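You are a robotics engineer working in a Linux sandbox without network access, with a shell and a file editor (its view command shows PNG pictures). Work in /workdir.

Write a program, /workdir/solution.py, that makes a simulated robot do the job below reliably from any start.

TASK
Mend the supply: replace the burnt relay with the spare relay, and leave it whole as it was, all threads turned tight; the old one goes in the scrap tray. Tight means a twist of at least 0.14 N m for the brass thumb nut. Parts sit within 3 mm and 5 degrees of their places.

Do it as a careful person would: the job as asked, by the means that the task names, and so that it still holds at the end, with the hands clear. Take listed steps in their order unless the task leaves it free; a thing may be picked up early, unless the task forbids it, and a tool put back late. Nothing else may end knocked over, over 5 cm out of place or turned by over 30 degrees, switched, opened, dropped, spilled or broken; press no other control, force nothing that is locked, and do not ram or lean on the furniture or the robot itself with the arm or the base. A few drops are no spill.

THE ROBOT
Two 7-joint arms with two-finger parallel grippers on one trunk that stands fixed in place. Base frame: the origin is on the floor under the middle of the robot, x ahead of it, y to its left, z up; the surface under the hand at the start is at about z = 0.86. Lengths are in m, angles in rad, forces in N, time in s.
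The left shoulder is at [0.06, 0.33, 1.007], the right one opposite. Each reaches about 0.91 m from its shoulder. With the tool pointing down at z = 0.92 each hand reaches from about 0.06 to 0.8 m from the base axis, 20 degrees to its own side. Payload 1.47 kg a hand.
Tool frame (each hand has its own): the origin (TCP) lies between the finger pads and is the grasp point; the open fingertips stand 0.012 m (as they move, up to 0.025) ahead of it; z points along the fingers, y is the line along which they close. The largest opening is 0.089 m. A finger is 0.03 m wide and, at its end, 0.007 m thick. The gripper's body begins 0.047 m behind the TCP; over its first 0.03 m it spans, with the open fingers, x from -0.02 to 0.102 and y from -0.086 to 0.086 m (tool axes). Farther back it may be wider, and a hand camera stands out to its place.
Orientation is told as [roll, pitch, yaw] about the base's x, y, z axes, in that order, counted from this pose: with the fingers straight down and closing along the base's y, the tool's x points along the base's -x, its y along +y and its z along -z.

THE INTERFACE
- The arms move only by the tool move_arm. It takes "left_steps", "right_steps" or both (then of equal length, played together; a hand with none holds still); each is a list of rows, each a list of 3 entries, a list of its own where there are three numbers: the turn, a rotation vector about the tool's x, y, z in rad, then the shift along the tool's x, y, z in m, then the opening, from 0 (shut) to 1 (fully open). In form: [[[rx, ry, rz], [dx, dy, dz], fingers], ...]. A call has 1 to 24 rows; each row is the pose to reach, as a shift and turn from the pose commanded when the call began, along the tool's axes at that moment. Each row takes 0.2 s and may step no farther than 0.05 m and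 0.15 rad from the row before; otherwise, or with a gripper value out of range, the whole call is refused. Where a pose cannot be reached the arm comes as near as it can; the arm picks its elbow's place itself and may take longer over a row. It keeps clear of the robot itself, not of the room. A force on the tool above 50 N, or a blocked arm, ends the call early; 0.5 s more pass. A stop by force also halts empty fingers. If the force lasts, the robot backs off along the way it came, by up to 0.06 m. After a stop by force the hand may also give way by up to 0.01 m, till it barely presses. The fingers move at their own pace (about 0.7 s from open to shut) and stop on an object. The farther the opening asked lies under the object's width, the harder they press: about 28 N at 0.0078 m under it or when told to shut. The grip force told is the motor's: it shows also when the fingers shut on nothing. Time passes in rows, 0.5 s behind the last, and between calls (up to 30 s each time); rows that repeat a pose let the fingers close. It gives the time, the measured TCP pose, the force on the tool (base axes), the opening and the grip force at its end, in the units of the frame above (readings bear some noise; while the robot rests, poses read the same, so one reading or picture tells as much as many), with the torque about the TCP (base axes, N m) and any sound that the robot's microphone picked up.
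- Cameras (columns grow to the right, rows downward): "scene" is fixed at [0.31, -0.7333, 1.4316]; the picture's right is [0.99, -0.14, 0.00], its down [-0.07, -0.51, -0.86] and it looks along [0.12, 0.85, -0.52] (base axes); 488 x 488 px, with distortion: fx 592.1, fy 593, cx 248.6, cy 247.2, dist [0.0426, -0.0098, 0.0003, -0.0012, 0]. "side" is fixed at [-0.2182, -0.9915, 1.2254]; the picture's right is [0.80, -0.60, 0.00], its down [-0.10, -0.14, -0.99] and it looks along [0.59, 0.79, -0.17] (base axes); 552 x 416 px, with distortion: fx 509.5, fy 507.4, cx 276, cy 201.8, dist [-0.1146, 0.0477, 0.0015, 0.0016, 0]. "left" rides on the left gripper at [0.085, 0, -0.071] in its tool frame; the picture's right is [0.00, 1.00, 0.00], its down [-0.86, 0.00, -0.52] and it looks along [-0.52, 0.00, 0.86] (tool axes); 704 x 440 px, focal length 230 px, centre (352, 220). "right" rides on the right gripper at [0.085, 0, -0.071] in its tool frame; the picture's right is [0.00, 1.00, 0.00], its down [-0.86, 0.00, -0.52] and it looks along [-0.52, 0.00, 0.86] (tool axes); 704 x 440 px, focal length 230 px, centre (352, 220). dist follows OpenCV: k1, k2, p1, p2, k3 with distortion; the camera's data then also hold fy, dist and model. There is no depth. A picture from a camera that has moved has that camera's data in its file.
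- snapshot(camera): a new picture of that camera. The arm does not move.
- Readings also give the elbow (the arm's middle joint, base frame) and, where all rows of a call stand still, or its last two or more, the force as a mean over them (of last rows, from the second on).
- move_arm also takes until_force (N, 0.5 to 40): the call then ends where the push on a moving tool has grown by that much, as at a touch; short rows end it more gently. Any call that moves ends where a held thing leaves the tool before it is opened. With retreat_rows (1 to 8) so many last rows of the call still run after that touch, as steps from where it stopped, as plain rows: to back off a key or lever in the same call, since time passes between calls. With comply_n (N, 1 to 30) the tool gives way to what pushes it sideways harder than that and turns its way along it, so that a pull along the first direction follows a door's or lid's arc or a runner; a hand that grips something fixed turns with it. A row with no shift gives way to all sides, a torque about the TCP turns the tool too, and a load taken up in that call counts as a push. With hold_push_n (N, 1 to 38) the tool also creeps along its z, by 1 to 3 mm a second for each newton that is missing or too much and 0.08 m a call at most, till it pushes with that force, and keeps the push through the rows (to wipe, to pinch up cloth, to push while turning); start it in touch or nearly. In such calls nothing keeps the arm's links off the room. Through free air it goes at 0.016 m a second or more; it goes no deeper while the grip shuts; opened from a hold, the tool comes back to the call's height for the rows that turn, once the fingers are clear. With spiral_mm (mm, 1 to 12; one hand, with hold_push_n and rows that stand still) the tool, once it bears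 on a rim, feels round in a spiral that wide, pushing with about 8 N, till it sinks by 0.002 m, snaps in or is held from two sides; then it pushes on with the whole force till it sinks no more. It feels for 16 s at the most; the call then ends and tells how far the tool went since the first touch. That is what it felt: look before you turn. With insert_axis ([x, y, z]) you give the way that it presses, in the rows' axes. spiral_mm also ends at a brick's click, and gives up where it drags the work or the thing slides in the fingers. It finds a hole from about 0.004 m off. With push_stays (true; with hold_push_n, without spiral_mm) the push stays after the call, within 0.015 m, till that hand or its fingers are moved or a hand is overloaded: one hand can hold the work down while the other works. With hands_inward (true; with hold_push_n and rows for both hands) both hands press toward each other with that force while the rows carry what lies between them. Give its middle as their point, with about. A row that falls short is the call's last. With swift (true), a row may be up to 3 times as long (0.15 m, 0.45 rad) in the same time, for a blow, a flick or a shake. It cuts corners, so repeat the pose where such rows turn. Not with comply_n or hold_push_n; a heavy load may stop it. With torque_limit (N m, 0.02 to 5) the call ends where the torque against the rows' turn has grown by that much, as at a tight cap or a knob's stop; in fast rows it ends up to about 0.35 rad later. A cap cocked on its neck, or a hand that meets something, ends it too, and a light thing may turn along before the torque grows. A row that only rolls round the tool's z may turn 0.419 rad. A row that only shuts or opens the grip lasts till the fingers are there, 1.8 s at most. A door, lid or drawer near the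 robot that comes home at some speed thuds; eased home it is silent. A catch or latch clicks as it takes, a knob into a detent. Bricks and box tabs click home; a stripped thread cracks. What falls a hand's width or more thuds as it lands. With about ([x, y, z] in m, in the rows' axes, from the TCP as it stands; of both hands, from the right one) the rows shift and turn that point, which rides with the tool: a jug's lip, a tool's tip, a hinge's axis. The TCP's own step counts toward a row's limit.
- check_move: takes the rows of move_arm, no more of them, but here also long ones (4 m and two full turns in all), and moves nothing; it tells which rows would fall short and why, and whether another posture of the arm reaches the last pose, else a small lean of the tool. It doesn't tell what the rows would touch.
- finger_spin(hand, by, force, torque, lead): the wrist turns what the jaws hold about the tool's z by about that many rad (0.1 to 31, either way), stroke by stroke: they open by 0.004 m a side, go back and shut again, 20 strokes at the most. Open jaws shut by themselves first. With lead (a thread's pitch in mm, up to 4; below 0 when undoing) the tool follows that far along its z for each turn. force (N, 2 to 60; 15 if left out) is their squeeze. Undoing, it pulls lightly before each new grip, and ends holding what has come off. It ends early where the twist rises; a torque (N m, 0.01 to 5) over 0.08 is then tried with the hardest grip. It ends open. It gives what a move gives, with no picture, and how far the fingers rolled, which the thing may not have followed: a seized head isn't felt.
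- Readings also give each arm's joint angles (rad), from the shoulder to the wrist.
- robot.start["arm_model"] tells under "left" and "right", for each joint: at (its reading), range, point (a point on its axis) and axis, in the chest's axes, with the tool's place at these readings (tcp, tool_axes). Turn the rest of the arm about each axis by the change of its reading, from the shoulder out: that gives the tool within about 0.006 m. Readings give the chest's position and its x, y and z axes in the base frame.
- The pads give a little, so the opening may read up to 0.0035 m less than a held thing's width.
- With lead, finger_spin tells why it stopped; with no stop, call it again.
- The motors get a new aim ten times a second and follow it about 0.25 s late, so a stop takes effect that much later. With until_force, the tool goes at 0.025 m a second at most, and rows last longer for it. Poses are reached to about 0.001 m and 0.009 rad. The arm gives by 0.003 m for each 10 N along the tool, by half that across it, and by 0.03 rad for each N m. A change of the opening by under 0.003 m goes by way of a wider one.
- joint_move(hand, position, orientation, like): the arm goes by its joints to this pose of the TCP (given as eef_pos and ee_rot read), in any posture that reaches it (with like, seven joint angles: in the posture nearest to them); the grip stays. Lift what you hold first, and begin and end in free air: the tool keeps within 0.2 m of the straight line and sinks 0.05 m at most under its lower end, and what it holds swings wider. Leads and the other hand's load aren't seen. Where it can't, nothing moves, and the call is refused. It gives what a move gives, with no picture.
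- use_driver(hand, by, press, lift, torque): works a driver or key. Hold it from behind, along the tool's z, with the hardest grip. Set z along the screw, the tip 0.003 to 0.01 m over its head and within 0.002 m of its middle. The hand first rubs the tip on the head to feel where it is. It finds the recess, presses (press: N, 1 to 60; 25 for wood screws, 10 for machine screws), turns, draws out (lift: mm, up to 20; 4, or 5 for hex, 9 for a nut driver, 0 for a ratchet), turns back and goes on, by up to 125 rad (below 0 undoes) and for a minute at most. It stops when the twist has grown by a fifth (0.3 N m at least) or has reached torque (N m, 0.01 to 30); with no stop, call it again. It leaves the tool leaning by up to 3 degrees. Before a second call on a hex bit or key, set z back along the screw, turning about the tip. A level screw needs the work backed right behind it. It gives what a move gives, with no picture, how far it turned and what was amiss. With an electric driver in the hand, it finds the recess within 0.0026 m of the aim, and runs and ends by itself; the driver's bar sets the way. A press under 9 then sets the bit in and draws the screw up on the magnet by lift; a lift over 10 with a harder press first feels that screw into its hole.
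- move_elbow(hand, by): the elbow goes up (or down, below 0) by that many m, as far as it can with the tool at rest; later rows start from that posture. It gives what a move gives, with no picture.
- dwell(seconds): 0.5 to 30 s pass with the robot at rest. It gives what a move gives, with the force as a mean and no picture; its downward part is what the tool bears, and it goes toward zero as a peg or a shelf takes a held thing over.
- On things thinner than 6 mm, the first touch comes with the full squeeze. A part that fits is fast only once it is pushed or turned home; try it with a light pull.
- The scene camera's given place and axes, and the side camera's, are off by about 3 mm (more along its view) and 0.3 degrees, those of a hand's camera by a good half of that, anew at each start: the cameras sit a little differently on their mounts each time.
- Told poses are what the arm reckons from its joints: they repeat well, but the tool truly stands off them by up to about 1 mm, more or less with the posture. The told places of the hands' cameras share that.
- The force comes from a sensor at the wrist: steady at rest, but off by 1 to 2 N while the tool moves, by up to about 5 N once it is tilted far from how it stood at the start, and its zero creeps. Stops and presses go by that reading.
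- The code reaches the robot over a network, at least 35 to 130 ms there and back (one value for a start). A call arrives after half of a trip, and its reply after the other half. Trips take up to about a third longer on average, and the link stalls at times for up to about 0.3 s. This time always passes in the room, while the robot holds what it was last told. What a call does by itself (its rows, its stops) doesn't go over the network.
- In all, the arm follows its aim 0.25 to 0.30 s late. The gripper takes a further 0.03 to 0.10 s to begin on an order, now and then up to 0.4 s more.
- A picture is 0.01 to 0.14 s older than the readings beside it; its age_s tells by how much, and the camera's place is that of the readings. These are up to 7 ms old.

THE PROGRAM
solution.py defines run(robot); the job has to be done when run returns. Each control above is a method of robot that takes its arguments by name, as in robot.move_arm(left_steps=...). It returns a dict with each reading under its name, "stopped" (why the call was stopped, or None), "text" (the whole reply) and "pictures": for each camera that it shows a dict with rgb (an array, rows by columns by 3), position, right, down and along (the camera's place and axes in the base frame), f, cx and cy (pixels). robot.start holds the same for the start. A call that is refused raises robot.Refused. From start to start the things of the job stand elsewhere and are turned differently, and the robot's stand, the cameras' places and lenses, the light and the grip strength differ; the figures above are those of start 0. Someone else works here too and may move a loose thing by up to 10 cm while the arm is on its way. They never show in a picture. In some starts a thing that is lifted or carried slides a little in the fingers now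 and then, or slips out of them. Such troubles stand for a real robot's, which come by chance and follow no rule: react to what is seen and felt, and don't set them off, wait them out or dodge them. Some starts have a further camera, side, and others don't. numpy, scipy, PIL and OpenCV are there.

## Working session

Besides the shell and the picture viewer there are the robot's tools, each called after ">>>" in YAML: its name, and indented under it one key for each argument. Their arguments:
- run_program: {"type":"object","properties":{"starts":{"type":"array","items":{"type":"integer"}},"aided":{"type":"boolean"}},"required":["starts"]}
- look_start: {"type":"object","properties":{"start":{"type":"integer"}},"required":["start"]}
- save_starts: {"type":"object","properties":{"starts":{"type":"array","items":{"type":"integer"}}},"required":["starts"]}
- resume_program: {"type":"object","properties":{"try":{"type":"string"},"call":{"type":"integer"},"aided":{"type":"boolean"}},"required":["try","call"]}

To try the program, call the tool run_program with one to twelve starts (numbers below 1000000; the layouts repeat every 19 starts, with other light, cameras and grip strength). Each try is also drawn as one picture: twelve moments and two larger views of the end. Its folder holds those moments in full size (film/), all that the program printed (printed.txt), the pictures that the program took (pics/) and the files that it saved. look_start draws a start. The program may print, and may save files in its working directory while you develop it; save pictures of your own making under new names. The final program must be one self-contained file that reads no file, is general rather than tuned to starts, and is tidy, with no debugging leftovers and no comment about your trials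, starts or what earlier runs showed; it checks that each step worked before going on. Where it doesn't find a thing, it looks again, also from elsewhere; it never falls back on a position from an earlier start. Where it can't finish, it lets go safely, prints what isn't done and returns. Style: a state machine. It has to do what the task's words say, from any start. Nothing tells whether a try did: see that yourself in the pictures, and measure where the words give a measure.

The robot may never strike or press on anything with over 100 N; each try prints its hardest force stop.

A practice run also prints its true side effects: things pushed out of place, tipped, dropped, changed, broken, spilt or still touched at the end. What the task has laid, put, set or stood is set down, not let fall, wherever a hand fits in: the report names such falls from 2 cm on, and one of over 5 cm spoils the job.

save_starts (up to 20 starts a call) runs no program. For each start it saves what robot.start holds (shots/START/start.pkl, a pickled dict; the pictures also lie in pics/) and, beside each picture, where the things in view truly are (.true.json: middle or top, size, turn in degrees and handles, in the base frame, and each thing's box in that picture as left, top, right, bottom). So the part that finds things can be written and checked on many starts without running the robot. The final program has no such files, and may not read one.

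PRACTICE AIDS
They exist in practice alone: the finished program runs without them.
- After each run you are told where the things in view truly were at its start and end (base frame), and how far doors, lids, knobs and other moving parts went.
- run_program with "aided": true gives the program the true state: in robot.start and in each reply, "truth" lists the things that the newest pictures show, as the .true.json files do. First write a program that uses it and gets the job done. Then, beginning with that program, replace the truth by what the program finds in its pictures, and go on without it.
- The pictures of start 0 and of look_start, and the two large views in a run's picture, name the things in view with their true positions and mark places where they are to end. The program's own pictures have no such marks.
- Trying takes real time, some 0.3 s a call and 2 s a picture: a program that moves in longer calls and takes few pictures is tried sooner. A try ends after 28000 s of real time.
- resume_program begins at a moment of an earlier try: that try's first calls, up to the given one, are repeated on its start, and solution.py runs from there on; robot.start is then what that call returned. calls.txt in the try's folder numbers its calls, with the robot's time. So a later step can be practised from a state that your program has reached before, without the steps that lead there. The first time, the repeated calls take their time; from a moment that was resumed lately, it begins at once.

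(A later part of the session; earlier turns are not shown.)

>>> run_program:
  starts: [28,29,32,34,35]
  aided: true

```text
start 28: the program ran to its end; ended at 1556 s after 769 calls; force stops 0; side effects: none; picture: runs/029_start28/film.png
truly, at the start (base frame, m): bench supply case middle [0.507, -0.177, 0.898], turned -81.0 degrees; supply cover middle [0.515, -0.176, 0.935], turned -81.0 degrees; spare relay middle [0.461, -0.324, 0.881], turned -24.0 degrees; brass thumb nut middle [0.501, -0.091, 0.933], turned -81.0 degrees; brass thumb nut middle [0.529, -0.261, 0.933], turned -81.0 degrees; burnt relay middle [0.521, -0.212, 0.894], turned -81.0 degrees; scrap top [0.498, 0.06, 0.864], turned 106.0 degrees; scrap tray middle [0.498, 0.06, 0.875], turned 106.0 degrees; supply leaflet middle [0.762, 0.085, 0.993], turned -96.0 degrees
truly, at the end (base frame, m): bench supply case middle [0.507, -0.177, 0.898], turned -81.0 degrees; supply cover middle [0.412, -0.155, 0.907], turned -81.0 degrees; spare relay middle [0.461, -0.324, 0.881], turned -24.0 degrees; brass thumb nut middle [0.359, -0.285, 0.866], turned 68.0 degrees; brass thumb nut middle [0.485, -0.429, 0.866], turned 166.0 degrees; burnt relay middle [0.521, -0.211, 0.894], turned -81.0 degrees; scrap top [0.498, 0.06, 0.864], turned 106.0 degrees
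t=257.6 PARK_COVER: the cover slipped out of the fingers.
t=430.8   ->LOOS tilt 37/39 z0.907 err 10
t=464.4 PARK_COVER: something is in the hand's way.
t=715.3   ->LOST tilt 37/39 z0.907 err 10
t=715.3 RECOVER: the cover is nowhere to be seen.
t=740.5   ->LOOS tilt 24/39 z0.907 err 9
t=775.3 PARK_COVER: something is in the hand's way.
t=977.1   ->LOST tilt 24/39 z0.907 err 9
t=977.1 RECOVER: the cover is nowhere to be seen.
t=1001.5   ->LOOS tilt 38/39 z0.907 err 9
t=1032.8 PARK_COVER: something is in the hand's way.
t=1186.6   ->LOST tilt 38/40 z0.907 err 10
t=1186.6 RECOVER: the cover is nowhere to be seen.
t=1211.2   ->LOOS tilt 39/40 z0.907 err 8
t=1242.9 PARK_COVER: something is in the hand's way.
t=1498.7   ->LOST tilt 39/40 z0.907 err 8
t=1498.7 RECOVER: the cover is nowhere to be seen.
t=1523.0   ->LOOS tilt 39/40 z0.907 err 9
t=1555.4 Not done: the burnt relay is not in the scrap tray; the spare relay is not plugged in; the cover is not on; a thumb nut is not tight.

start 29: the program ran to its end; ended at 1149 s after 679 calls; force stops 0; side effects: none; picture: runs/029_start29/film.png
truly, at the start (base frame, m): bench supply case middle [0.452, 0.062, 0.898], turned -22.0 degrees; supply cover middle [0.455, 0.069, 0.935], turned -22.0 degrees; spare relay middle [0.34, -0.177, 0.881], turned 102.0 degrees; brass thumb nut middle [0.376, 0.101, 0.933], turned -22.0 degrees; brass thumb nut middle [0.535, 0.037, 0.933], turned -22.0 degrees; scrap top [0.399, 0.28, 0.864], turned -90.0 degrees; scrap tray middle [0.399, 0.28, 0.875], turned -90.0 degrees
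truly, at the end (base frame, m): bench supply case middle [0.449, 0.055, 0.898], turned -25.0 degrees; supply cover middle [0.452, 0.063, 0.935], turned -24.0 degrees; spare relay middle [0.485, 0.048, 0.894], turned 156.0 degrees; brass thumb nut middle [0.374, 0.098, 0.933], turned -31.0 degrees; brass thumb nut middle [0.53, 0.027, 0.933], turned 141.0 degrees; burnt relay middle [0.397, 0.281, 0.885], turned -45.0 degrees; scrap top [0.399, 0.28, 0.864], turned -90.0 degrees; scrap tray middle [0.399, 0.28, 0.875], turned -90.0 degrees
t=242.1 PARK_COVER: the cover slipped out of the fingers.
t=264.4   ->FITT tilt 0/0 z0.935 err 8
t=475.4 FIT_COVER: the cover slipped out of the fingers.
t=494.0   ->LOOS tilt 0/0 z0.871 err 8
t=616.9 START_NUT: the nut did not go onto its stud.
t=639.0   ->LOOS tilt 0/0 z0.866 err 2
t=797.7 A nut is on its seat and bears a twist of 0.23 N m.
t=865.4 START_NUT: the nut did not go onto its stud.
t=882.5   ->LOOS tilt 0/0 z0.866 err 2
t=957.0 START_NUT: the nut did not go onto its stud.
t=974.1   ->LOOS tilt 0/0 z0.866 err 2
t=1129.5 A nut is on its seat and bears a twist of 0.23 N m.
t=1149.3 The supply is mended.

start 32: the program ran to its end; ended at 1017 s after 598 calls; force stops 0; side effects: none; picture: runs/029_start32/film.png
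truly, at the start (base frame, m): bench supply case middle [0.581, -0.181, 0.898], turned -113.0 degrees; supply cover middle [0.589, -0.184, 0.935], turned -113.0 degrees; spare relay middle [0.434, -0.318, 0.881], turned -94.0 degrees; brass thumb nut middle [0.622, -0.105, 0.933], turned -113.0 degrees; brass thumb nut middle [0.555, -0.263, 0.933], turned -113.0 degrees; scrap top [0.499, 0.13, 0.864], turned -90.0 degrees; scrap tray middle [0.499, 0.13, 0.875], turned -90.0 degrees
truly, at the end (base frame, m): bench supply case middle [0.581, -0.181, 0.898], turned -113.0 degrees; supply cover middle [0.59, -0.184, 0.935], turned -113.0 degrees; spare relay middle [0.575, -0.217, 0.894], turned -113.0 degrees; brass thumb nut middle [0.623, -0.105, 0.933], turned 118.0 degrees; brass thumb nut middle [0.555, -0.263, 0.933], turned 108.0 degrees; burnt relay middle [0.5, 0.132, 0.885], turned -91.0 degrees; scrap top [0.499, 0.13, 0.864], turned -90.0 degrees
t=237.8 PARK_COVER: the cover slipped out of the fingers.
t=411.7   ->LOST tilt 0/26 z0.914 err 56
t=411.7 RECOVER: the supply was not where the left camera looked for it.
t=450.9   ->LOOS tilt 27/26 z0.914 err 10
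t=619.1 FIT_COVER: the cover slipped out of the fingers.
t=640.6   ->LOOS tilt 11/10 z0.882 err 7
t=853.5 A nut is on its seat and bears a twist of 0.21 N m.
t=998.3 A nut is on its seat and bears a twist of 0.31 N m.
t=1016.8 The supply is mended.

start 34: the program ran to its end; ended at 658 s after 333 calls; force stops 0; side effects: none; picture: runs/029_start34/film.png
truly, at the start (base frame, m): bench supply case middle [0.465, -0.158, 0.898], turned -51.0 degrees; supply cover middle [0.471, -0.153, 0.935], turned -51.0 degrees; spare relay middle [0.433, -0.361, 0.881], turned -58.0 degrees; brass thumb nut middle [0.417, -0.086, 0.933], turned -51.0 degrees; brass thumb nut middle [0.526, -0.219, 0.933], turned -51.0 degrees; burnt relay middle [0.494, -0.181, 0.894], turned -51.0 degrees; scrap top [0.449, 0.13, 0.864], turned -90.0 degrees; scrap tray middle [0.449, 0.13, 0.875], turned -90.0 degrees
truly, at the end (base frame, m): bench supply case middle [0.465, -0.158, 0.898], turned -51.0 degrees; supply cover middle [0.448, -0.292, 0.905], turned -51.0 degrees; spare relay middle [0.433, -0.361, 0.881], turned -58.0 degrees; brass thumb nut middle [0.358, 0.002, 0.866], turned 107.0 degrees; brass thumb nut middle [0.373, -0.287, 0.866], turned -175.0 degrees; burnt relay middle [0.494, -0.181, 0.894], turned -51.0 degrees; scrap top [0.449, 0.13, 0.864], turned -90.0 degrees
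t=255.4 PARK_COVER: the cover slipped out of the fingers.
t=273.5   ->LOOS tilt 32/36 z0.904 err 10
t=309.0 PARK_COVER: something is in the hand's way.
t=376.1   ->LOOS tilt 28/36 z0.904 err 9
t=409.2 PARK_COVER: something is in the hand's way.
t=487.8   ->LOOS tilt 28/36 z0.904 err 9
t=521.3 PARK_COVER: something is in the hand's way.
t=582.3   ->LOOS tilt 28/36 z0.904 err 9
t=613.9 PARK_COVER: something is in the hand's way.
t=632.5   ->LOOS tilt 34/36 z0.905 err 9
t=658.4 Not done: the burnt relay is not in the scrap tray; the spare relay is not plugged in; the cover is not on; a thumb nut is not tight.

start 35: the program ran to its end; ended at 914 s after 536 calls; force stops 0; side effects: none; picture: runs/029_start35/film.png
truly, at the start (base frame, m): bench supply case middle [0.528, 0.025, 0.898], turned -60.0 degrees; supply cover middle [0.535, 0.029, 0.935], turned -60.0 degrees; spare relay middle [0.619, -0.222, 0.881], turned -117.0 degrees; brass thumb nut middle [0.492, 0.103, 0.933], turned -60.0 degrees; brass thumb nut middle [0.577, -0.046, 0.933], turned -60.0 degrees; burnt relay middle [0.552, -0.003, 0.894], turned -60.0 degrees; scrap top [0.499, 0.33, 0.864], turned -90.0 degrees; scrap tray middle [0.499, 0.33, 0.875], turned -90.0 degrees
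truly, at the end (base frame, m): bench supply case middle [0.527, 0.025, 0.898], turned -61.0 degrees; supply cover middle [0.471, -0.077, 0.904], turned -61.0 degrees; spare relay middle [0.552, -0.002, 0.894], turned -61.0 degrees; brass thumb nut middle [0.405, 0.194, 0.866], turned 118.0 degrees; brass thumb nut middle [0.399, -0.066, 0.866], turned -138.0 degrees; burnt relay middle [0.498, 0.338, 0.885], turned -44.0 degrees; scrap top [0.499, 0.341, 0.864], turned -89.0 degrees; scrap tray middle [0.499, 0.341, 0.875], turned -89.0 degrees
t=239.1 PARK_COVER: the cover slipped out of the fingers.
t=361.0   ->LOOS tilt 7/37 z0.905 err 348
t=500.1 FIT_COVER: the fingers did not close on the cover.
t=584.1   ->LOOS tilt 12/36 z0.905 err 10
t=623.3 FIT_COVER: the fingers did not close on the cover.
t=652.5   ->LOOS tilt 35/35 z0.904 err 9
t=682.9 FIT_COVER: something is in the hand's way.
t=742.5   ->LOOS tilt 35/35 z0.904 err 9
t=773.1 FIT_COVER: something is in the hand's way.
t=817.4   ->LOOS tilt 10/36 z0.905 err 11
t=854.6 FIT_COVER: the fingers did not close on the cover.
t=884.3   ->LOOS tilt 11/36 z0.904 err 10
t=914.1 Not done: the cover is not on; a thumb nut is not tight.
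```

```bash
cd /workdir && ls && wc -l src/* && cat build.sh && ls runs | tail -20
```

```text
build.sh
dev
old
pics
runs
shots
solution.py
src
start0
v
  129 src/a_base.py
  127 src/b_view.py
  245 src/c_shape.py
  234 src/d_find.py
  232 src/e_arm.py
  165 src/f_parts.py
  426 src/g_bench.py
  416 src/h_job.py
 1974 total
#!/bin/bash
# [HOOK=dev/x.py] build.sh [final | TRY CALL]
cd /workdir
if [ "$1" = final ]; then cat src/*.py > solution.py; else cat src/*.py dev/wrap.py $HOOK > solution.py
  if [ -n "$2" ]; then echo "_RESUME = '$(cat runs/$1/state_$2.txt)'" >> solution.py; fi
fi
python3 -c "import ast;ast.parse(open('solution.py').read())" && python3 -c "import solution" && wc -l solution.py
022_start12
023_start11
023_start12
023_start14
023_start5
024_start14
025_start14
026_start11
027_start20
027_start21
027_start22
027_start25
027_start26
027_start27
028_start20
029_start28
029_start29
029_start32
029_start34
029_start35
```

```bash
cd /workdir && cat src/a_base.py src/b_view.py src/c_shape.py
```

```text
"""Replace the burnt relay of a bench supply with the spare one.

The job runs as a state machine over what is known of the parts (see Job).  Each
part is found by fitting a model of its edges to the pictures.  It is looked at
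again just before it is gripped or set down, and every step is checked by sight
or touch before the next one begins.
"""
import copy
import math
from collections import Counter, namedtuple
from contextlib import suppress
from enum import Enum, auto
from itertools import combinations, product

import cv2
import numpy as np
from scipy import ndimage
from scipy.optimize import least_squares
from scipy.spatial.transform import Rotation

# ---------------------------------------------------------------------- sizes
# Lengths are in metres.  A part's frame has its origin in the middle of its
# underside, with z up and x along the supply's long side.

BENCH = 0.86                        # height of the bench top
CASE = (0.200, 0.120, 0.064)
WALL = 0.003
COVER = (0.200, 0.120, 0.003)
HANDLE = (0.060, 0.014, 0.020)
STUD_X, STUD_TOP = 0.086, 0.077     # the studs, in the case's frame
SOCKET = (0.036, 0.0, 0.0137)       # a relay that is plugged in, likewise
RELAY = (0.021, 0.028, 0.0415)      # with its pins
PINS = 0.0065
NUT_RADIUS, NUT_HEIGHT = 0.011, 0.013
COLLAR_RADIUS, COLLAR = 0.0065, 0.004   # the nut's narrow lower end
PITCH = 0.0008
TRAY = (0.130, 0.100, 0.030)
TRAY_FLOOR = 0.004

HANDS = ("right", "left")
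SHOULDER = {"right": np.array([0.06, -0.33, 1.007]), "left": np.array([0.06, 0.33, 1.007])}
FULL_OPENING = 0.0888
DOWN = np.diag([-1.0, 1.0, -1.0, 1.0])      # the tool's axes at zero roll, pitch and yaw


# ---------------------------------------------------------------------- poses

def pose(position=(0, 0, 0), turn=(0, 0, 0)):
    """A 4 x 4 pose from a position and a rotation vector."""
    matrix = np.eye(4)
    matrix[:3, :3] = Rotation.from_rotvec(turn).as_matrix()
    matrix[:3, 3] = position
    return matrix


def level(x, y, z, yaw=0.0):
    return pose((x, y, z), (0, 0, yaw))


def shifted(matrix, x=0.0, y=0.0, z=0.0):
    """The pose moved along the base's axes."""
    return pose((x, y, z)) @ matrix


def at_height(matrix, z):
    return shifted(matrix, z=z - matrix[2, 3])


def levelled(matrix, z):
    return level(matrix[0, 3], matrix[1, 3], z, yaw_of(matrix))


def inverse(matrix):
    return np.linalg.inv(matrix)


def carry(matrix, points):
    """Points of a frame, told in the frame that holds it."""
    return np.asarray(points, float) @ matrix[:3, :3].T + matrix[:3, 3]


def turn_of(matrix):
    return Rotation.from_matrix(matrix[:3, :3]).as_rotvec()


def yaw_of(matrix):
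    return math.atan2(-matrix[0, 1], matrix[1, 1])


def tilt_of(matrix):
    return math.acos(min(1.0, abs(matrix[2, 2])))


def heading(angle):
    return np.array([math.cos(angle), math.sin(angle)])


def wrap(angle, period=2 * math.pi):
    return (angle + period / 2) % period - period / 2


def apart(a, b):
    """The level distance between two poses."""
    return float(np.linalg.norm(a[:2, 3] - b[:2, 3]))


def block(size, x=0.0, y=0.0, z=0.0):
    """The low and the high corner of a box that stands at this place."""
    half = np.array([size[0] / 2, size[1] / 2, 0.0])
    return np.array([-half, half + (0, 0, size[2])]) + (x, y, z)


def corners(low, high):
    return np.array([(x, y, z) for x in (low[0], high[0]) for y in (low[1], high[1])
                     for z in (low[2], high[2])])


def entries(points, eye, blocks):
    """Where the lines from points to an eye enter each block, as shares of the way; nan for a miss."""
    sight = eye - points
    ends = (np.array(blocks)[:, :, None] - points) / np.where(sight == 0, 1e-9, sight)
    enter, leave = ends.min(1).max(2), ends.max(1).min(2)
    return np.where(enter < leave, enter, np.nan)


def fingertip_lead(opening):
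    """How far the fingertips stand ahead of the TCP; the fingers swing on links."""
    return math.sqrt(0.055 ** 2 - (opening / 2 - 0.0089) ** 2) - 0.030


# ------------------------------------------------------------------- pictures

class View:
    """A picture with its camera.  Its colours are scaled so that the bench is white."""

    def __init__(self, picture, mount=None, opening=None, tool=None):
        axes = np.column_stack([picture[key] for key in ("right", "down", "along")])
        self.told = pose(picture["position"], Rotation.from_matrix(axes).as_rotvec())
        self.camera = self.told if mount is None else self.told @ mount
        self.focal = np.array([picture["f"], picture.get("fy", picture["f"])])
        self.centre = np.array([picture["cx"], picture["cy"]]) - 0.5
        self.distortion = picture.get("dist")
        self.tool = tool
        self.things = []        # that may hide others, each as a pose and its blocks
        rgb = np.asarray(picture["rgb"], np.float32) / 255
        self.clear = np.ones(rgb.shape[:2], np.uint8)
        if tool is not None:
            self._mask_gripper(opening)
        self.rgb = cv2.GaussianBlur(rgb / self._bench_colour(rgb), (0, 0), 0.6)
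        self.slopes = [cv2.Sobel(self.rgb, cv2.CV_32F, 1 - k, k, scale=0.125) for k in (0, 1)]

    def _mask_gripper(self, opening):
        tip, inner = fingertip_lead(opening), opening / 2
        for side in (-1, 1):
            pad = corners((-0.016, inner - 0.001, tip + 0.001), (0.016, inner + 0.008, tip - 0.04))
            heel = corners((-0.016, inner + 0.005, tip - 0.035), (0.016, inner + 0.017, tip - 0.04))
            joint = corners((-0.018, inner + 0.003, tip - 0.037), (0.018, inner + 0.023, tip - 0.064))
            root = corners((-0.018, 0.012, -0.075), (0.018, 0.056, -0.085))
            for hull in (np.vstack([pad, heel]), np.vstack([joint, root])):
                self.mask(carry(self.tool, hull * (1, side, 1)))
        self.clear[int(0.88 * len(self.clear)):] = 0

    def mask(self, points):
        """Leave out what lies behind the convex body with these corners."""
        outline = cv2.convexHull(np.round(self.project(points)).astype(np.int32))
        cv2.fillConvexPoly(self.clear, outline, 0)
        cv2.polylines(self.clear, [outline], True, 0, 2)

    def without(self, points):
        """A copy in which such a body is left out."""
        view = copy.copy(self)
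        view.clear = self.clear.copy()
        view.mask(points)
        return view

    def among(self, things):
        view = copy.copy(self)
        view.things = things
        return view

    def hides(self, points):
        hidden = np.zeros(len(points), bool)
        for where, blocks in self.things:
            eye, *local = carry(inverse(where), np.vstack([self.camera[:3, 3], points]))
            hidden |= (entries(np.array(local), eye, blocks) > 0).any(0)
        return hidden

    def _bench_colour(self, rgb):
        """The commonest bright colour where the bench should be."""
        x, y = np.meshgrid(np.arange(0.35, 0.75, 0.006), np.arange(-0.5, 0.35, 0.006))
        pixels = self.project(np.stack([x.ravel(), y.ravel(), np.full(x.size, BENCH)], -1))
        pixels = pixels[self.sees(pixels)]
        colours = sample(rgb, pixels) if len(pixels) > 300 else rgb[self.clear > 0]
        brightness = colours.sum(1)
        colours = colours[brightness >= 0.6 * np.percentile(brightness, 85)]
        return np.maximum(np.median(colours, 0), 0.05).astype(np.float32)

    def project(self, points, camera=None):
        """Pixels of points; those behind the camera come to lie far outside the picture."""
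        local = carry(inverse(self.camera if camera is None else camera), points)
        ahead = local[..., 2:] > 1e-3
        plane = np.where(ahead, local[..., :2] / np.where(ahead, local[..., 2:], 1.0), 9.0)
        plane = np.clip(plane, -9.0, 9.0)
        if self.distortion is not None:
            k1, k2, p1, p2, k3 = self.distortion
            x, y = plane[..., 0], plane[..., 1]
            r2 = x * x + y * y
            gain = 1 + r2 * (k1 + r2 * (k2 + r2 * k3))
            bent = np.stack([x * gain + 2 * p1 * x * y + p2 * (r2 + 2 * x * x),
                             y * gain + 2 * p2 * x * y + p1 * (r2 + 2 * y * y)], -1)
            plane = np.where(r2[..., None] < 1.0, bent, 9.0)
        return plane * self.focal + self.centre

    def sees(self, pixels):
        rows, columns = self.clear.shape
        u, v = np.round(pixels[..., 0]).astype(int), np.round(pixels[..., 1]).astype(int)
        inside = (u >= 2) & (u < columns - 2) & (v >= 2) & (v < rows - 2)
        return inside & (self.clear[np.clip(v, 0, rows - 1), np.clip(u, 0, columns - 1)] > 0)

    def slope(self, pixels, directions):
        """How fast the colour changes at these pixels, in these directions."""
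        u, v = np.moveaxis(np.clip(np.round(pixels), 0, np.array(self.clear.shape[::-1]) - 1), -1, 0)
        u, v = u.astype(int), v.astype(int)
        change = sum(self.slopes[k][v, u] * directions[..., k, None] for k in (0, 1))
        return change * self.clear[v, u, None]

    def from_above(self, grid, z):
        """The picture laid onto a level plane, and where on it the picture holds."""
        pixels = self.project(np.dstack([grid.points, np.full(grid.shape, z)])).astype(np.float32)
        return cv2.remap(self.rgb, pixels, None, cv2.INTER_LINEAR), self.sees(pixels)

    def pixel_size(self, point):
        return float(np.linalg.norm(point - self.camera[:3, 3]) / self.focal[0])


class Grid:
    """Square cells over a level rectangle; rows run along x and columns along y."""

    def __init__(self, low, high, step):
        self.low, self.step = np.array(low, float), step
        axes = [np.arange(a, b, step) for a, b in zip(low, high)]
        self.points = np.stack(np.meshgrid(*axes, indexing="ij"), -1)
        self.shape = self.points.shape[:2]

    def read(self, values, points):
        """The values of the cells at these points, and zero outside the grid."""
        cells = (np.moveaxis(np.asarray(points)[..., :2] - self.low, -1, 0)) / self.step
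        return ndimage.map_coordinates(values.astype(np.float32), cells, order=1)


def sample(image, pixels):
    """The colours at any array of pixels, interpolated."""
    where = [pixels[..., 1], pixels[..., 0]]
    return np.stack([ndimage.map_coordinates(image[..., k], where, order=1, mode="nearest")
                     for k in range(image.shape[2])], -1)


# ---------------------------------------------------------------- edge models

# How the colour changes from a part's edge outward.  An edge may have up to three such tones.
BRIGHTER = np.array([0.58, 0.58, 0.58])
BLUER = np.array([-0.65, -0.15, 0.80])
WARMER = np.array([0.85, 0.10, -0.50])
LESS_BLUE = np.array([0.45, 0.00, -0.90])
GREENER = np.array([-0.40, 0.80, 0.40])
GLARING = -0.6 * BRIGHTER
UP = np.array([0.0, 0.0, 1.0])

# A point on an edge: its tangent, the normals of the two faces that meet there, the way
# out of the part, the change of colour that way, and its weight where both faces show.
Edge = namedtuple("Edge", "point tangent face_a face_b outward tone crease")
# A pose, the share of its edges that the picture bears out, how many edge points are in
# sight, and how far the place may be off in its least certain level direction.
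Fit = namedtuple("Fit", "pose support seen doubt")


def contrast(change, tones):
    """How well changes of colour agree with the ones that are looked for."""
    return (change[..., None, :] * tones).sum(-1).max(-1)


def rectangle(size, x=0.0, y=0.0):
    return np.array([(1, -1), (1, 1), (-1, 1), (-1, -1)]) * size[:2] / 2 + (x, y)


def circle(radius, count):
    angles = np.arange(count) * 2 * math.pi / count
    return radius * np.stack([np.cos(angles), np.sin(angles)], -1)


def spread(start, end, spacing):
    count = max(1, round(float(np.linalg.norm(end - start)) / spacing))
    return [start + (end - start) * (k + 1) / (count + 1) for k in range(count)]


def ring(outline, z, spacing, tone, crease=0.0, facing=UP):
    """The edges round a level face: counter-clockwise for a solid, clockwise for a hole."""
    outline = np.column_stack([outline, np.full(len(outline), z)])
    edges = []
    for start, end in zip(outline, np.roll(outline, -1, 0)):
        tangent = (end - start) / np.linalg.norm(end - start)
        side = np.cross(tangent, UP)
        edges += [Edge(point, tangent, facing, side, side, tone, crease)
                  for point in spread(start, end, spacing)]
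    return edges


def bore(radius, z, facing):
    """The rim of a dark round hole."""
    rim = ring(circle(radius, 12)[::-1], z, 1.0, -BRIGHTER, 1.5, facing)
    return [edge._replace(face_b=facing) for edge in rim]


def prism(outline, low, high, spacing, tone):
    edges = ring(outline, high, spacing, tone) + ring(outline, low, spacing, tone, facing=-UP)
    sides = [edge.outward for edge in ring(outline, low, 1.0, tone)]
    for k, corner in enumerate(outline):
        edges += [Edge(point, UP, sides[k - 1], sides[k], sides[k - 1] + sides[k], tone, 0.0)
                  for point in spread(np.append(corner, low), np.append(corner, high), spacing)]
    return edges


class Shape:
    """A part's edges, its middle, the corners on which it may rest, and blocks that hide edges."""

    def __init__(self, edges, height, corners=None, blocks=None, round_=False):
        edges = [edge._replace(tone=np.resize(edge.tone, (3, 3))) for edge in edges]
        self.edges = Edge(*map(np.array, zip(*edges)))
        self.centre = np.array([0.0, 0.0, height])
        self.corners = np.vstack([self.edges.point, np.zeros(3)]) if corners is None else corners
        self.blocks, self.round = blocks, round_
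        self.radius = float(np.linalg.norm(self.edges.point - self.centre, axis=1).max())

    def bottom(self, where):
        return float(carry(where, self.corners)[:, 2].min())

    def lie(self, quarters, spin):
        """How it rests on the origin when spun about its axis and then tipped toward -x."""
        turned = pose(turn=(0, -quarters * math.pi / 2, 0)) @ level(0, 0, 0, spin)
        return shifted(turned, *-carry(turned, self.centre)[:2], -self.bottom(turned))

    def settled(self, where):
        """A fitted pose without its small errors of tilt and height, if the part lies flat."""
        middle, (x, y, z) = carry(where, self.centre), where[:3, 2]
        if self.round:
            quarters = 2 * math.atan2(math.hypot(x, y), z) / math.pi
            where = level(0, 0, 0, math.atan2(-y, -x)) @ self.lie(quarters, 0.0)
        up = where[2, :3]
        if np.linalg.norm(up - np.round(up)) * self.radius < 0.002:
            where = where @ pose(turn=np.cross(np.round(up), up))
        where = shifted(where, *(middle - carry(where, self.centre)))
        sunk = BENCH - self.bottom(where)
        return shifted(where, z=sunk) if abs(sunk) < 0.003 else where

    def moved(self, where, shift, turn):
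        """The pose shifted, and turned about the part's middle, by the base's axes."""
        if self.round:
            turn = turn - (turn @ where[:3, 2]) * where[:3, 2]
        middle = carry(where, self.centre)
        return pose(middle + shift, turn) @ shifted(where, *-middle)

    def outline(self, view, where):
        """The edges in sight: points, pixels, outward normals, tones and weights."""
        edges = self.edges
        eye = carry(inverse(where), view.camera[:3, 3])
        front_a, front_b = ((face * (eye - edges.point)).sum(1) > 0
                            for face in (edges.face_a, edges.face_b))
        weight = np.where(front_a & front_b, edges.crease, 1.0 * (front_a | front_b))
        if self.blocks:     # a mere outline does not show in front of the part's own body either
            enter = entries(edges.point, eye, self.blocks)
            weight[(enter > np.where(edges.crease > 0, 0.0, -np.inf)).any(0)] = 0
        weight[view.hides(carry(where, edges.point))] = 0
        pixels, ahead, outside = (view.project(carry(where, edges.point + 1e-4 * step))
                                  for step in (0, edges.tangent, edges.outward))
        normals = (ahead - pixels)[:, ::-1] * (1, -1)
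        normals *= np.sign((normals * (outside - pixels)).sum(1))[:, None]
        normals /= np.linalg.norm(normals, axis=1)[:, None] + 1e-12
        keep = (weight > 0) & view.sees(pixels) & view.sees(pixels + 1.5 * normals)
        return edges.point[keep], pixels[keep], normals[keep], edges.tone[keep], weight[keep]

    def match(self, view, where, reach):
        """For each edge point the picture's own edge, within reach (pixels) across it."""
        points, pixels, normals, tones, weight = self.outline(view, where)
        steps = np.arange(-reach - 1.0, reach + 1.01, 0.5)
        across = pixels[:, None] + steps[:, None] * normals[:, None]
        along = (normals[:, ::-1] * (1, -1))[:, None]
        colours = sum(sample(view.rgb, across + k * along) for k in (-0.8, 0, 0.8)) / 3
        slope = contrast(colours[:, 2:] - colours[:, :-2], tones[:, None])
        slope /= colours.mean((1, 2))[:, None] + 0.25
        before, middle, after = slope[:, :-2], slope[:, 1:-1], slope[:, 2:]
        peaks = np.where((middle >= before) & (middle > after), middle, 0.0)
        best = np.argmax(peaks * np.exp(-0.5 * (steps[2:-2] / reach) ** 2), 1)
        before, middle, after, strength = (values[np.arange(len(best)), best]
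                                           for values in (before, middle, after, peaks))
        fine = (after - before) / np.maximum(2 * middle - before - after, 1e-6) / 4
        offset = steps[2:-2][best] + np.clip(fine, -0.5, 0.5)
        trust = np.clip((strength - 0.015) / 0.03, 0, 1)
        return points, pixels + offset[:, None] * normals, normals, weight, trust, offset

    def judge(self, views, where):
        borne, seen, firmness = 0.0, 1e-9, np.zeros((2, 2))
        for view in views:
            points, _, normals, weight, trust, offset = self.match(view, where, 2.5)
            good = weight * trust * np.clip(2 - np.abs(offset) / 0.8, 0, 1)
            points = carry(where, points)
            gain = np.stack([((view.project(points + step) - view.project(points)) * normals).sum(1)
                             for step in 1e-3 * np.eye(3)[:2]], -1) / 1e-3
            borne, seen = borne + good.sum(), seen + weight.sum()
            firmness += gain.T @ (gain * good[:, None])
        return Fit(where, borne / seen, seen, 1 / math.sqrt(max(np.linalg.eigvalsh(firmness)[0], 1.0)))

    def misfit(self, view, matches, where, camera=None):
        """The weighted distances (pixels) of the model's edges from their matches."""
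        points, found, normals, weight, trust, _ = matches
        error = ((view.project(carry(where, points), camera) - found) * normals).sum(1)
        return np.sqrt(weight * trust * 0.5 * np.log1p(error * error / 0.5)) * np.sign(error)

    def fit(self, views, where, play):
        """Refine a pose.  play is how far it may be off, along and about the base's axes."""
        change = np.zeros(6)

        def changed(amount):
            return self.moved(where, *(amount * play).reshape(2, 3))

        def residuals(amount):
            trial = changed(amount)
            return np.concatenate([self.misfit(*pair, trial) for pair in zip(views, matches)] + [amount])

        for reach in (3.0, 2.0, 1.5):
            matches = [self.match(view, changed(change), reach) for view in views]
            change = least_squares(residuals, change, method="lm", max_nfev=60).x
        return self.judge(views, changed(change))

    def search(self, views, where, radius, swing):
        """The best pose on a grid of level shifts (up to radius) and turns (up to swing)."""
        step = 1.3 * min(view.pixel_size(where[:3, 3]) for view in views)
        line = np.arange(-round(radius / step), round(radius / step) + 1) * step
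        shifts = np.array([(x, y, 0) for x in line for y in line if math.hypot(x, y) <= radius + step])
        turns = math.ceil(swing / min(0.12, 1.3 * step / self.radius))
        if self.round and tilt_of(where) < 0.1:
            swing = turns = 0
        best = (-np.inf, where)
        for turn in np.linspace(-swing, swing, 2 * turns + 1):
            turned, score, seen = self.moved(where, 0, turn * UP), 0.0, 5.0
            for view in views:
                points, _, normals, tones, weight = self.outline(view, turned)
                pixels = view.project(carry(turned, points) + shifts[:, None])
                score += np.tanh(contrast(view.slope(pixels, normals), tones) / 0.08) @ weight
                seen += weight.sum()
            k = int(np.argmax(score))
            if score[k] / seen > best[0]:
                best = (score[k] / seen, shifted(turned, *shifts[k]))
        return best[1]


SLOTS = [rectangle(np.array([0.003, 0.028]), side * x, y)
         for side in (-1, 1) for x in (0.02, 0.03, 0.04, 0.05) for y in (-0.036, 0.036)]
COVER_SHAPE = Shape(
    [edge for slot in SLOTS for edge in ring(slot[::-1], COVER[2], 0.0056, -BRIGHTER, 0.3)],
    COVER[2], corners(*block(COVER)), [block(np.add(HANDLE, 0.002), z=COVER[2])])
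HANDLE_SHAPE = Shape(
    prism(rectangle(np.array(HANDLE) - 0.001), 0.0045, 0.0223, 0.004, BRIGHTER), 0.013)
CASE_SHAPE = Shape(
    ring(rectangle(np.array(CASE)), CASE[2], 0.005, WARMER, 0.2)
    + ring(rectangle(np.array(CASE) - 2 * WALL)[::-1], CASE[2], 0.007, LESS_BLUE, 0.7), CASE[2])
SPARE_SHAPE, BURNT_SHAPE = (
    Shape(prism(rectangle(np.array(RELAY) - 0.0004), PINS, RELAY[2], 0.003, tones), 0.024)
    for tones in ([BLUER, GLARING], [BRIGHTER, BLUER + GREENER, GLARING]))
NUT_SHAPE = Shape(
    prism(circle(NUT_RADIUS - 0.0002, 28), COLLAR, NUT_HEIGHT, 0.003, [BLUER, GLARING])
    + prism(circle(COLLAR_RADIUS, 16), 0.0, COLLAR, 0.003, [BLUER, GLARING])
    + bore(0.0025, NUT_HEIGHT, UP) + bore(0.0033, 0.0, -UP), 0.0075, round_=True,
    blocks=[block((*np.abs(corner), 0.0084), z=0.0043) for corner in circle(0.0208, 20)[1:5]])
TRAY_SHAPE = Shape(ring(rectangle(np.array(TRAY)), TRAY[2], 0.006, GREENER), TRAY[2])

# How far a pose may be off, along and about the base's axes.
ON_A_LEVEL = (0.01, 0.01, 1e-6, 1e-6, 1e-6, 0.2)
NEARLY_LEVEL = (0.01, 0.01, 0.003, 0.01, 0.01, 0.2)
ANY_WAY = (0.01, 0.01, 0.01, 0.2, 0.2, 0.2)


def calibrate(shape, views, where):
    """Where a hand's camera truly sits, from pictures of one part at several turns."""
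    play = np.array([0.003] * 3 + [0.006] * 3 + [0.01, 0.01, 0.003, 0.003, 0.05])
    found = [shape.fit([view], shape.search([view], where, 0.015, 0.06), ANY_WAY) for view in views]
    matches = [(view, shape.match(view, fit.pose, 1.5))
               for view, fit in zip(views, found) if fit.support > 0.65 and fit.seen > 50]
    if len(matches) < 3:
        return None

    def residuals(amount):
        change = amount * play
        mount, part = pose(change[:3], change[3:6]), where @ pose((*change[6:8], 0), change[8:])
        return np.concatenate([shape.misfit(view, match, part, view.told @ mount)
                               for view, match in matches] + [amount])

    result = least_squares(residuals, np.zeros(len(play)), method="lm")
    if np.sqrt(np.mean(result.fun ** 2)) > 0.4 or np.abs(result.x[:6]).max() > 3:
        return None
    return pose(*(result.x * play)[:6].reshape(2, 3))
```

```bash
cd /workdir && cat src/d_find.py
```

```text
# -------------------------------------------------------------- finding parts

AREA = ((0.15, -0.75), (0.95, 0.60))    # the part of the room that is searched


def hue(rgb):
    """Red less green and green less blue, each against the brightness."""
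    total = rgb.sum(-1) / 3 + 0.08
    return (rgb[..., 0] - rgb[..., 1]) / total, (rgb[..., 1] - rgb[..., 2]) / total


def is_orange(rgb):
    red, yellow = hue(rgb)
    return (red > 0.22) & (yellow > 0.22) & (red < 2.2 * yellow) & (rgb[..., 0] > 0.25)


def is_brass(rgb):
    red, yellow = hue(rgb)
    return (yellow > 0.25) & (red < 0.9 * yellow) & (red > -0.15)


def is_red(rgb):
    red, yellow = hue(rgb)
    return (red > 0.6) & (yellow < 0.3 * red)


def is_green(rgb):
    red, yellow = hue(rgb)
    return (red < -0.15) & (yellow > 0.05)


def is_case(rgb):
    red, yellow = hue(rgb)
    return (red < -0.12) & (red + yellow < -0.25) | is_green(rgb)


def is_dark(rgb):
    """Darker than what lies round it, and more than a thin line."""
    grey = rgb.mean(-1)
    return ndimage.binary_opening(grey < 0.75 * ndimage.grey_closing(grey, 21), iterations=2)


def is_scorched(rgb):
    red, yellow = hue(rgb)
    return (red > 0.04) & (yellow > -0.03) & (red > 0.4 * yellow) & (rgb[..., 2] < 0.45) & ~is_red(rgb)


def patches(colour, height, least, most, closing=3):
    """A finder of the middles and long directions of a colour's patches, by their area in m^2."""
    def find(view, z):
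        grid = Grid(*AREA, 0.002)
        rgb, valid = view.from_above(grid, z + height)
        mask = cv2.morphologyEx((colour(rgb) & valid).astype(np.uint8), cv2.MORPH_CLOSE,
                                np.ones((closing, closing), np.uint8))
        found = []
        for outline in cv2.findContours(mask, cv2.RETR_EXTERNAL, cv2.CHAIN_APPROX_NONE)[0]:
            area = (cv2.contourArea(outline) + len(outline) / 2) * grid.step ** 2
            if least < area < most:
                box = cv2.boxPoints(cv2.minAreaRect(outline))[:, ::-1] * grid.step + grid.low
                side = max(box[1] - box[0], box[2] - box[1], key=np.linalg.norm)
                found.append((area, *box.mean(0), math.atan2(side[1], side[0])))
        return [patch[1:] for patch in sorted(found, reverse=True)[:8]]
    return find


def slot_patterns(view, z):
    """The places where the picture looks most like the cover's slots."""
    grid = Grid(*AREA, 0.002)
    rgb, valid = view.from_above(grid, z + COVER[2])
    grey = rgb.mean(2)
    closed = cv2.morphologyEx(grey, cv2.MORPH_CLOSE, np.ones((5, 5), np.uint8))
    lines = (np.minimum((closed - grey) / (closed + 0.15), 0.2) * valid).astype(np.float32)
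    patch = Grid((-0.11, -0.11), (0.111, 0.111), grid.step).points
    peaks = []
    for yaw in np.arange(0, math.pi, 0.05):
        x = np.abs(patch @ (math.cos(yaw), math.sin(yaw)))
        y = np.abs(patch @ (-math.sin(yaw), math.cos(yaw)))
        field = (x < 0.072) & (y > 0.018) & (y < 0.054)
        slots = (np.clip(1.25 - np.abs(wrap(x, 0.01)) / 0.002, 0, 1)
                 * (np.abs(x - 0.035) < 0.02) * (np.abs(y - 0.036) < 0.014))
        pattern = (slots - slots[field].mean()) * field
        score = cv2.filter2D(lines, -1, pattern.astype(np.float32))
        cell = np.unravel_index(np.argmax(score), score.shape)
        peaks.append((score[cell], *grid.points[cell], yaw))
    return [peak[1:] for peak in sorted(peaks, reverse=True)[:4]]


def pins_down(views, relay):
    """A relay's pose, turned end for end if need be: its top is plain, the other end rough."""
    face = Grid((-0.007, -0.010), (0.0071, 0.0101), 0.001).points.reshape(-1, 2)
    smooth = np.column_stack([np.ones(len(face)), face, face ** 2, face.prod(1)])

    def objection(where):
        total = float(SPARE_SHAPE.bottom(where) < BENCH - 0.003)
        top = carry(where, np.column_stack([face, np.full(len(face), RELAY[2])]))
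        for view in views:
            pixels, sight = view.project(top), view.camera[:3, 3] - top.mean(0)
            facing = sight @ where[:3, 2] / np.linalg.norm(sight)
            if facing > 0.2 and view.sees(pixels).all() and not view.hides(top).any():
                colours = sample(view.rgb, pixels)
                rest = colours - smooth @ np.linalg.lstsq(smooth, colours, rcond=None)[0]
                total += facing * (rest.std() / (colours.mean() + 0.1) - 0.05)
        return total

    return min(relay, relay @ pose((0, 0, PINS + RELAY[2]), (math.pi, 0, 0)), key=objection)


class Kind:
    """How a kind of part is found: by rough hints, and then by its edges."""

    def __init__(self, shape, hints, slack, swing, support, lies=()):
        self.shape, self.hints, self.slack, self.swing = shape, hints, slack, swing
        self.support, self.lies = support, [shape.lie(*lie) for lie in lies]

    def near(self, view, where, radius, swing, play=ON_A_LEVEL):
        """The part close to where it is thought to be, or None."""
        fit = self.shape.fit([view], self.shape.search([view], where, radius, swing), play)
        enough = fit.seen > 0.15 * len(self.shape.edges.point)
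        return fit if enough and fit.support > self.support else None

    def anywhere(self, view, z):
        """All that looks like the part standing at this height."""
        fits = (self.near(view, level(x, y, z, yaw), self.slack, self.swing)
                for x, y, yaw in self.hints(view, z))
        return [fit for fit in fits if fit]

    def agreed(self, views, z):
        """The places at which at least two of the pictures show the part, best first."""
        found = [(fit, k) for k, view in enumerate(views) for fit in self.anywhere(view, z)]
        found.sort(key=lambda entry: entry[0].doubt / entry[0].support ** 3)
        places = []
        for fit, _ in found:
            witnesses = {k for other, k in found if apart(other.pose, fit.pose) < 0.018}
            if len(witnesses) > 1 and all(apart(fit.pose, place) > 0.02 for place in places):
                places.append(fit.pose)
        return places

    def spots(self, views):
        """The points in space at which the hints in several pictures meet, surest first."""
        rays, z = [], BENCH + 0.02
        for view in views:
            eye = view.camera[:3, 3]
            ways = [(x, y, z + self.shape.centre[2]) - eye for x, y, _ in self.hints(view, z)]
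            rays += [(eye, np.eye(3) - np.outer(way, way) / (way @ way)) for way in ways]

        def crossing(bundle):
            firmness = sum(across for _, across in bundle)
            if np.linalg.eigvalsh(firmness)[0] < 0.015:
                return np.zeros(3)
            return np.linalg.solve(firmness, sum(across @ eye for eye, across in bundle))

        def passing(point):
            return [ray for ray in rays if np.linalg.norm(ray[1] @ (point - ray[0])) < self.slack * 0.7]

        spots = []
        bundles = [passing(crossing(pair)) for pair in combinations(rays, 2)]
        for bundle in sorted(bundles, key=len, reverse=True):
            spot = crossing(bundle) if len(bundle) > 1 else np.zeros(3)
            if -0.005 < spot[2] - BENCH < 0.105 and all(math.dist(spot, other) > 0.02 for other in spots):
                spots.append(spot)
        return spots

    def lying_at(self, views, spot):
        """The best fit to pictures from several sides, whichever way up the part lies, or None."""
        def evidence(fit):
            return (fit.support - 0.4) * fit.seen

        shape = self.shape
        closer = [other for other in self.spots(views) if math.dist(other, spot) < 0.03]
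        spot = min(closer, key=lambda other: math.dist(other, spot), default=spot)
        starts = [shape.search(views, shifted(lie, *(spot - carry(lie, shape.centre) + z * UP)),
                               0.7 * self.slack, math.pi)
                  for lie in self.lies for z in (-0.005, 0.0, 0.005)]
        fits = [shape.fit(views, start, ANY_WAY) for start in starts]
        best = max((shape.fit(views, fit.pose, ANY_WAY) for fit in sorted(fits, key=evidence)[-4:]),
                   key=evidence)
        return best if best.support > self.support and best.seen > 0.4 * len(shape.edges.point) else None


# The ways in which a part may lie: by how many quarter turns it is tipped, and its spin before that.
RELAY_LIES = [(0, 0)] + [(tip / 3, spin * math.pi / 4) for tip in (1, 2, 3) for spin in range(4)]
NUT_LIES = [(tip / 2, 0) for tip in range(5)]
COVER_LIES = [(0, 0)] + [(0.25, spin * math.pi / 4) for spin in range(4)]

THE_COVER = Kind(COVER_SHAPE, slot_patterns, 0.006, 0.04, 0.6)
THE_HANDLE = Kind(HANDLE_SHAPE, patches(is_dark, 0.013, 5e-4, 4e-3), 0.01, 0.3, 0.6, COVER_LIES)
THE_CASE = Kind(CASE_SHAPE, patches(is_case, 0.055, 0.008, 0.05, 7), 0.03, 0.3, 0.6)
THE_TRAY = Kind(TRAY_SHAPE, patches(is_red, 0.025, 0.005, 0.03), 0.02, 0.25, 0.5)
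THE_SPARE = Kind(SPARE_SHAPE, patches(is_orange, 0.024, 2e-4, 3e-3), 0.012, math.pi / 2, 0.6, RELAY_LIES)
THE_BURNT = Kind(BURNT_SHAPE, patches(is_scorched, 0.024, 2e-4, 3e-3), 0.012, math.pi / 2, 0.6, RELAY_LIES)
A_NUT = Kind(NUT_SHAPE, patches(is_brass, 0.0075, 5e-5, 1.2e-3), 0.01, 0.0, 0.5, NUT_LIES)


class BenchMap:
    """Where the bench is bare, from all the pictures that it has been given."""

    def __init__(self):
        self.grid = Grid(*AREA, 0.004)
        self.votes = np.zeros(self.grid.shape)

    def add(self, view, supply, leftmost):
        """Count the smooth stretch of bench colour that lies round the supply."""
        rgb, valid = view.from_above(self.grid, BENCH)
        rgb = cv2.GaussianBlur(rgb, (0, 0), 0.7)
        red, yellow = hue(rgb)
        brightness = np.log(rgb.mean(2) + 0.05)
        slope = sum(np.hypot(*np.gradient(layer)) for layer in (brightness, yellow))
        plain = (valid & (np.abs(red) < 0.13) & (np.abs(yellow) < 0.2) & (slope < 0.05)
                 & (rgb.mean(2) > 0.35) & (self.grid.points[..., 1] < leftmost))
        labels, _ = ndimage.label(ndimage.binary_opening(plain, iterations=2))
        beside = gap_to(supply, CASE, self.grid.points)
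        counts = np.bincount(labels[(beside > 0.02) & (beside < 0.1)], minlength=labels.max() + 1)
        bench = (counts > 150) & (np.bincount(labels.ravel()) > 600)
        bench[0] = False
        self.votes += bench[labels]

    def strike(self, place):
        """Give up a place that turned out not to be bare."""
        self.votes[gap_to(place, (0.03, 0.03), self.grid.points) == 0] = -np.inf

    def room(self):
        """For each cell, how far it is to the nearest one that is not known to be bare."""
        cells = ndimage.distance_transform_edt(np.pad(self.votes >= 2, 1))[1:-1, 1:-1]
        return cells * self.grid.step


def gap_to(where, size, points):
    """The level distance of points from a part's footprint."""
    yaw = yaw_of(where)
    axes = np.array([(math.cos(yaw), -math.sin(yaw)), (math.sin(yaw), math.cos(yaw))])
    local = (np.asarray(points)[..., :2] - where[:2, 3]) @ axes
    return np.linalg.norm(np.maximum(np.abs(local) - np.array(size[:2]) / 2, 0), axis=-1)
```

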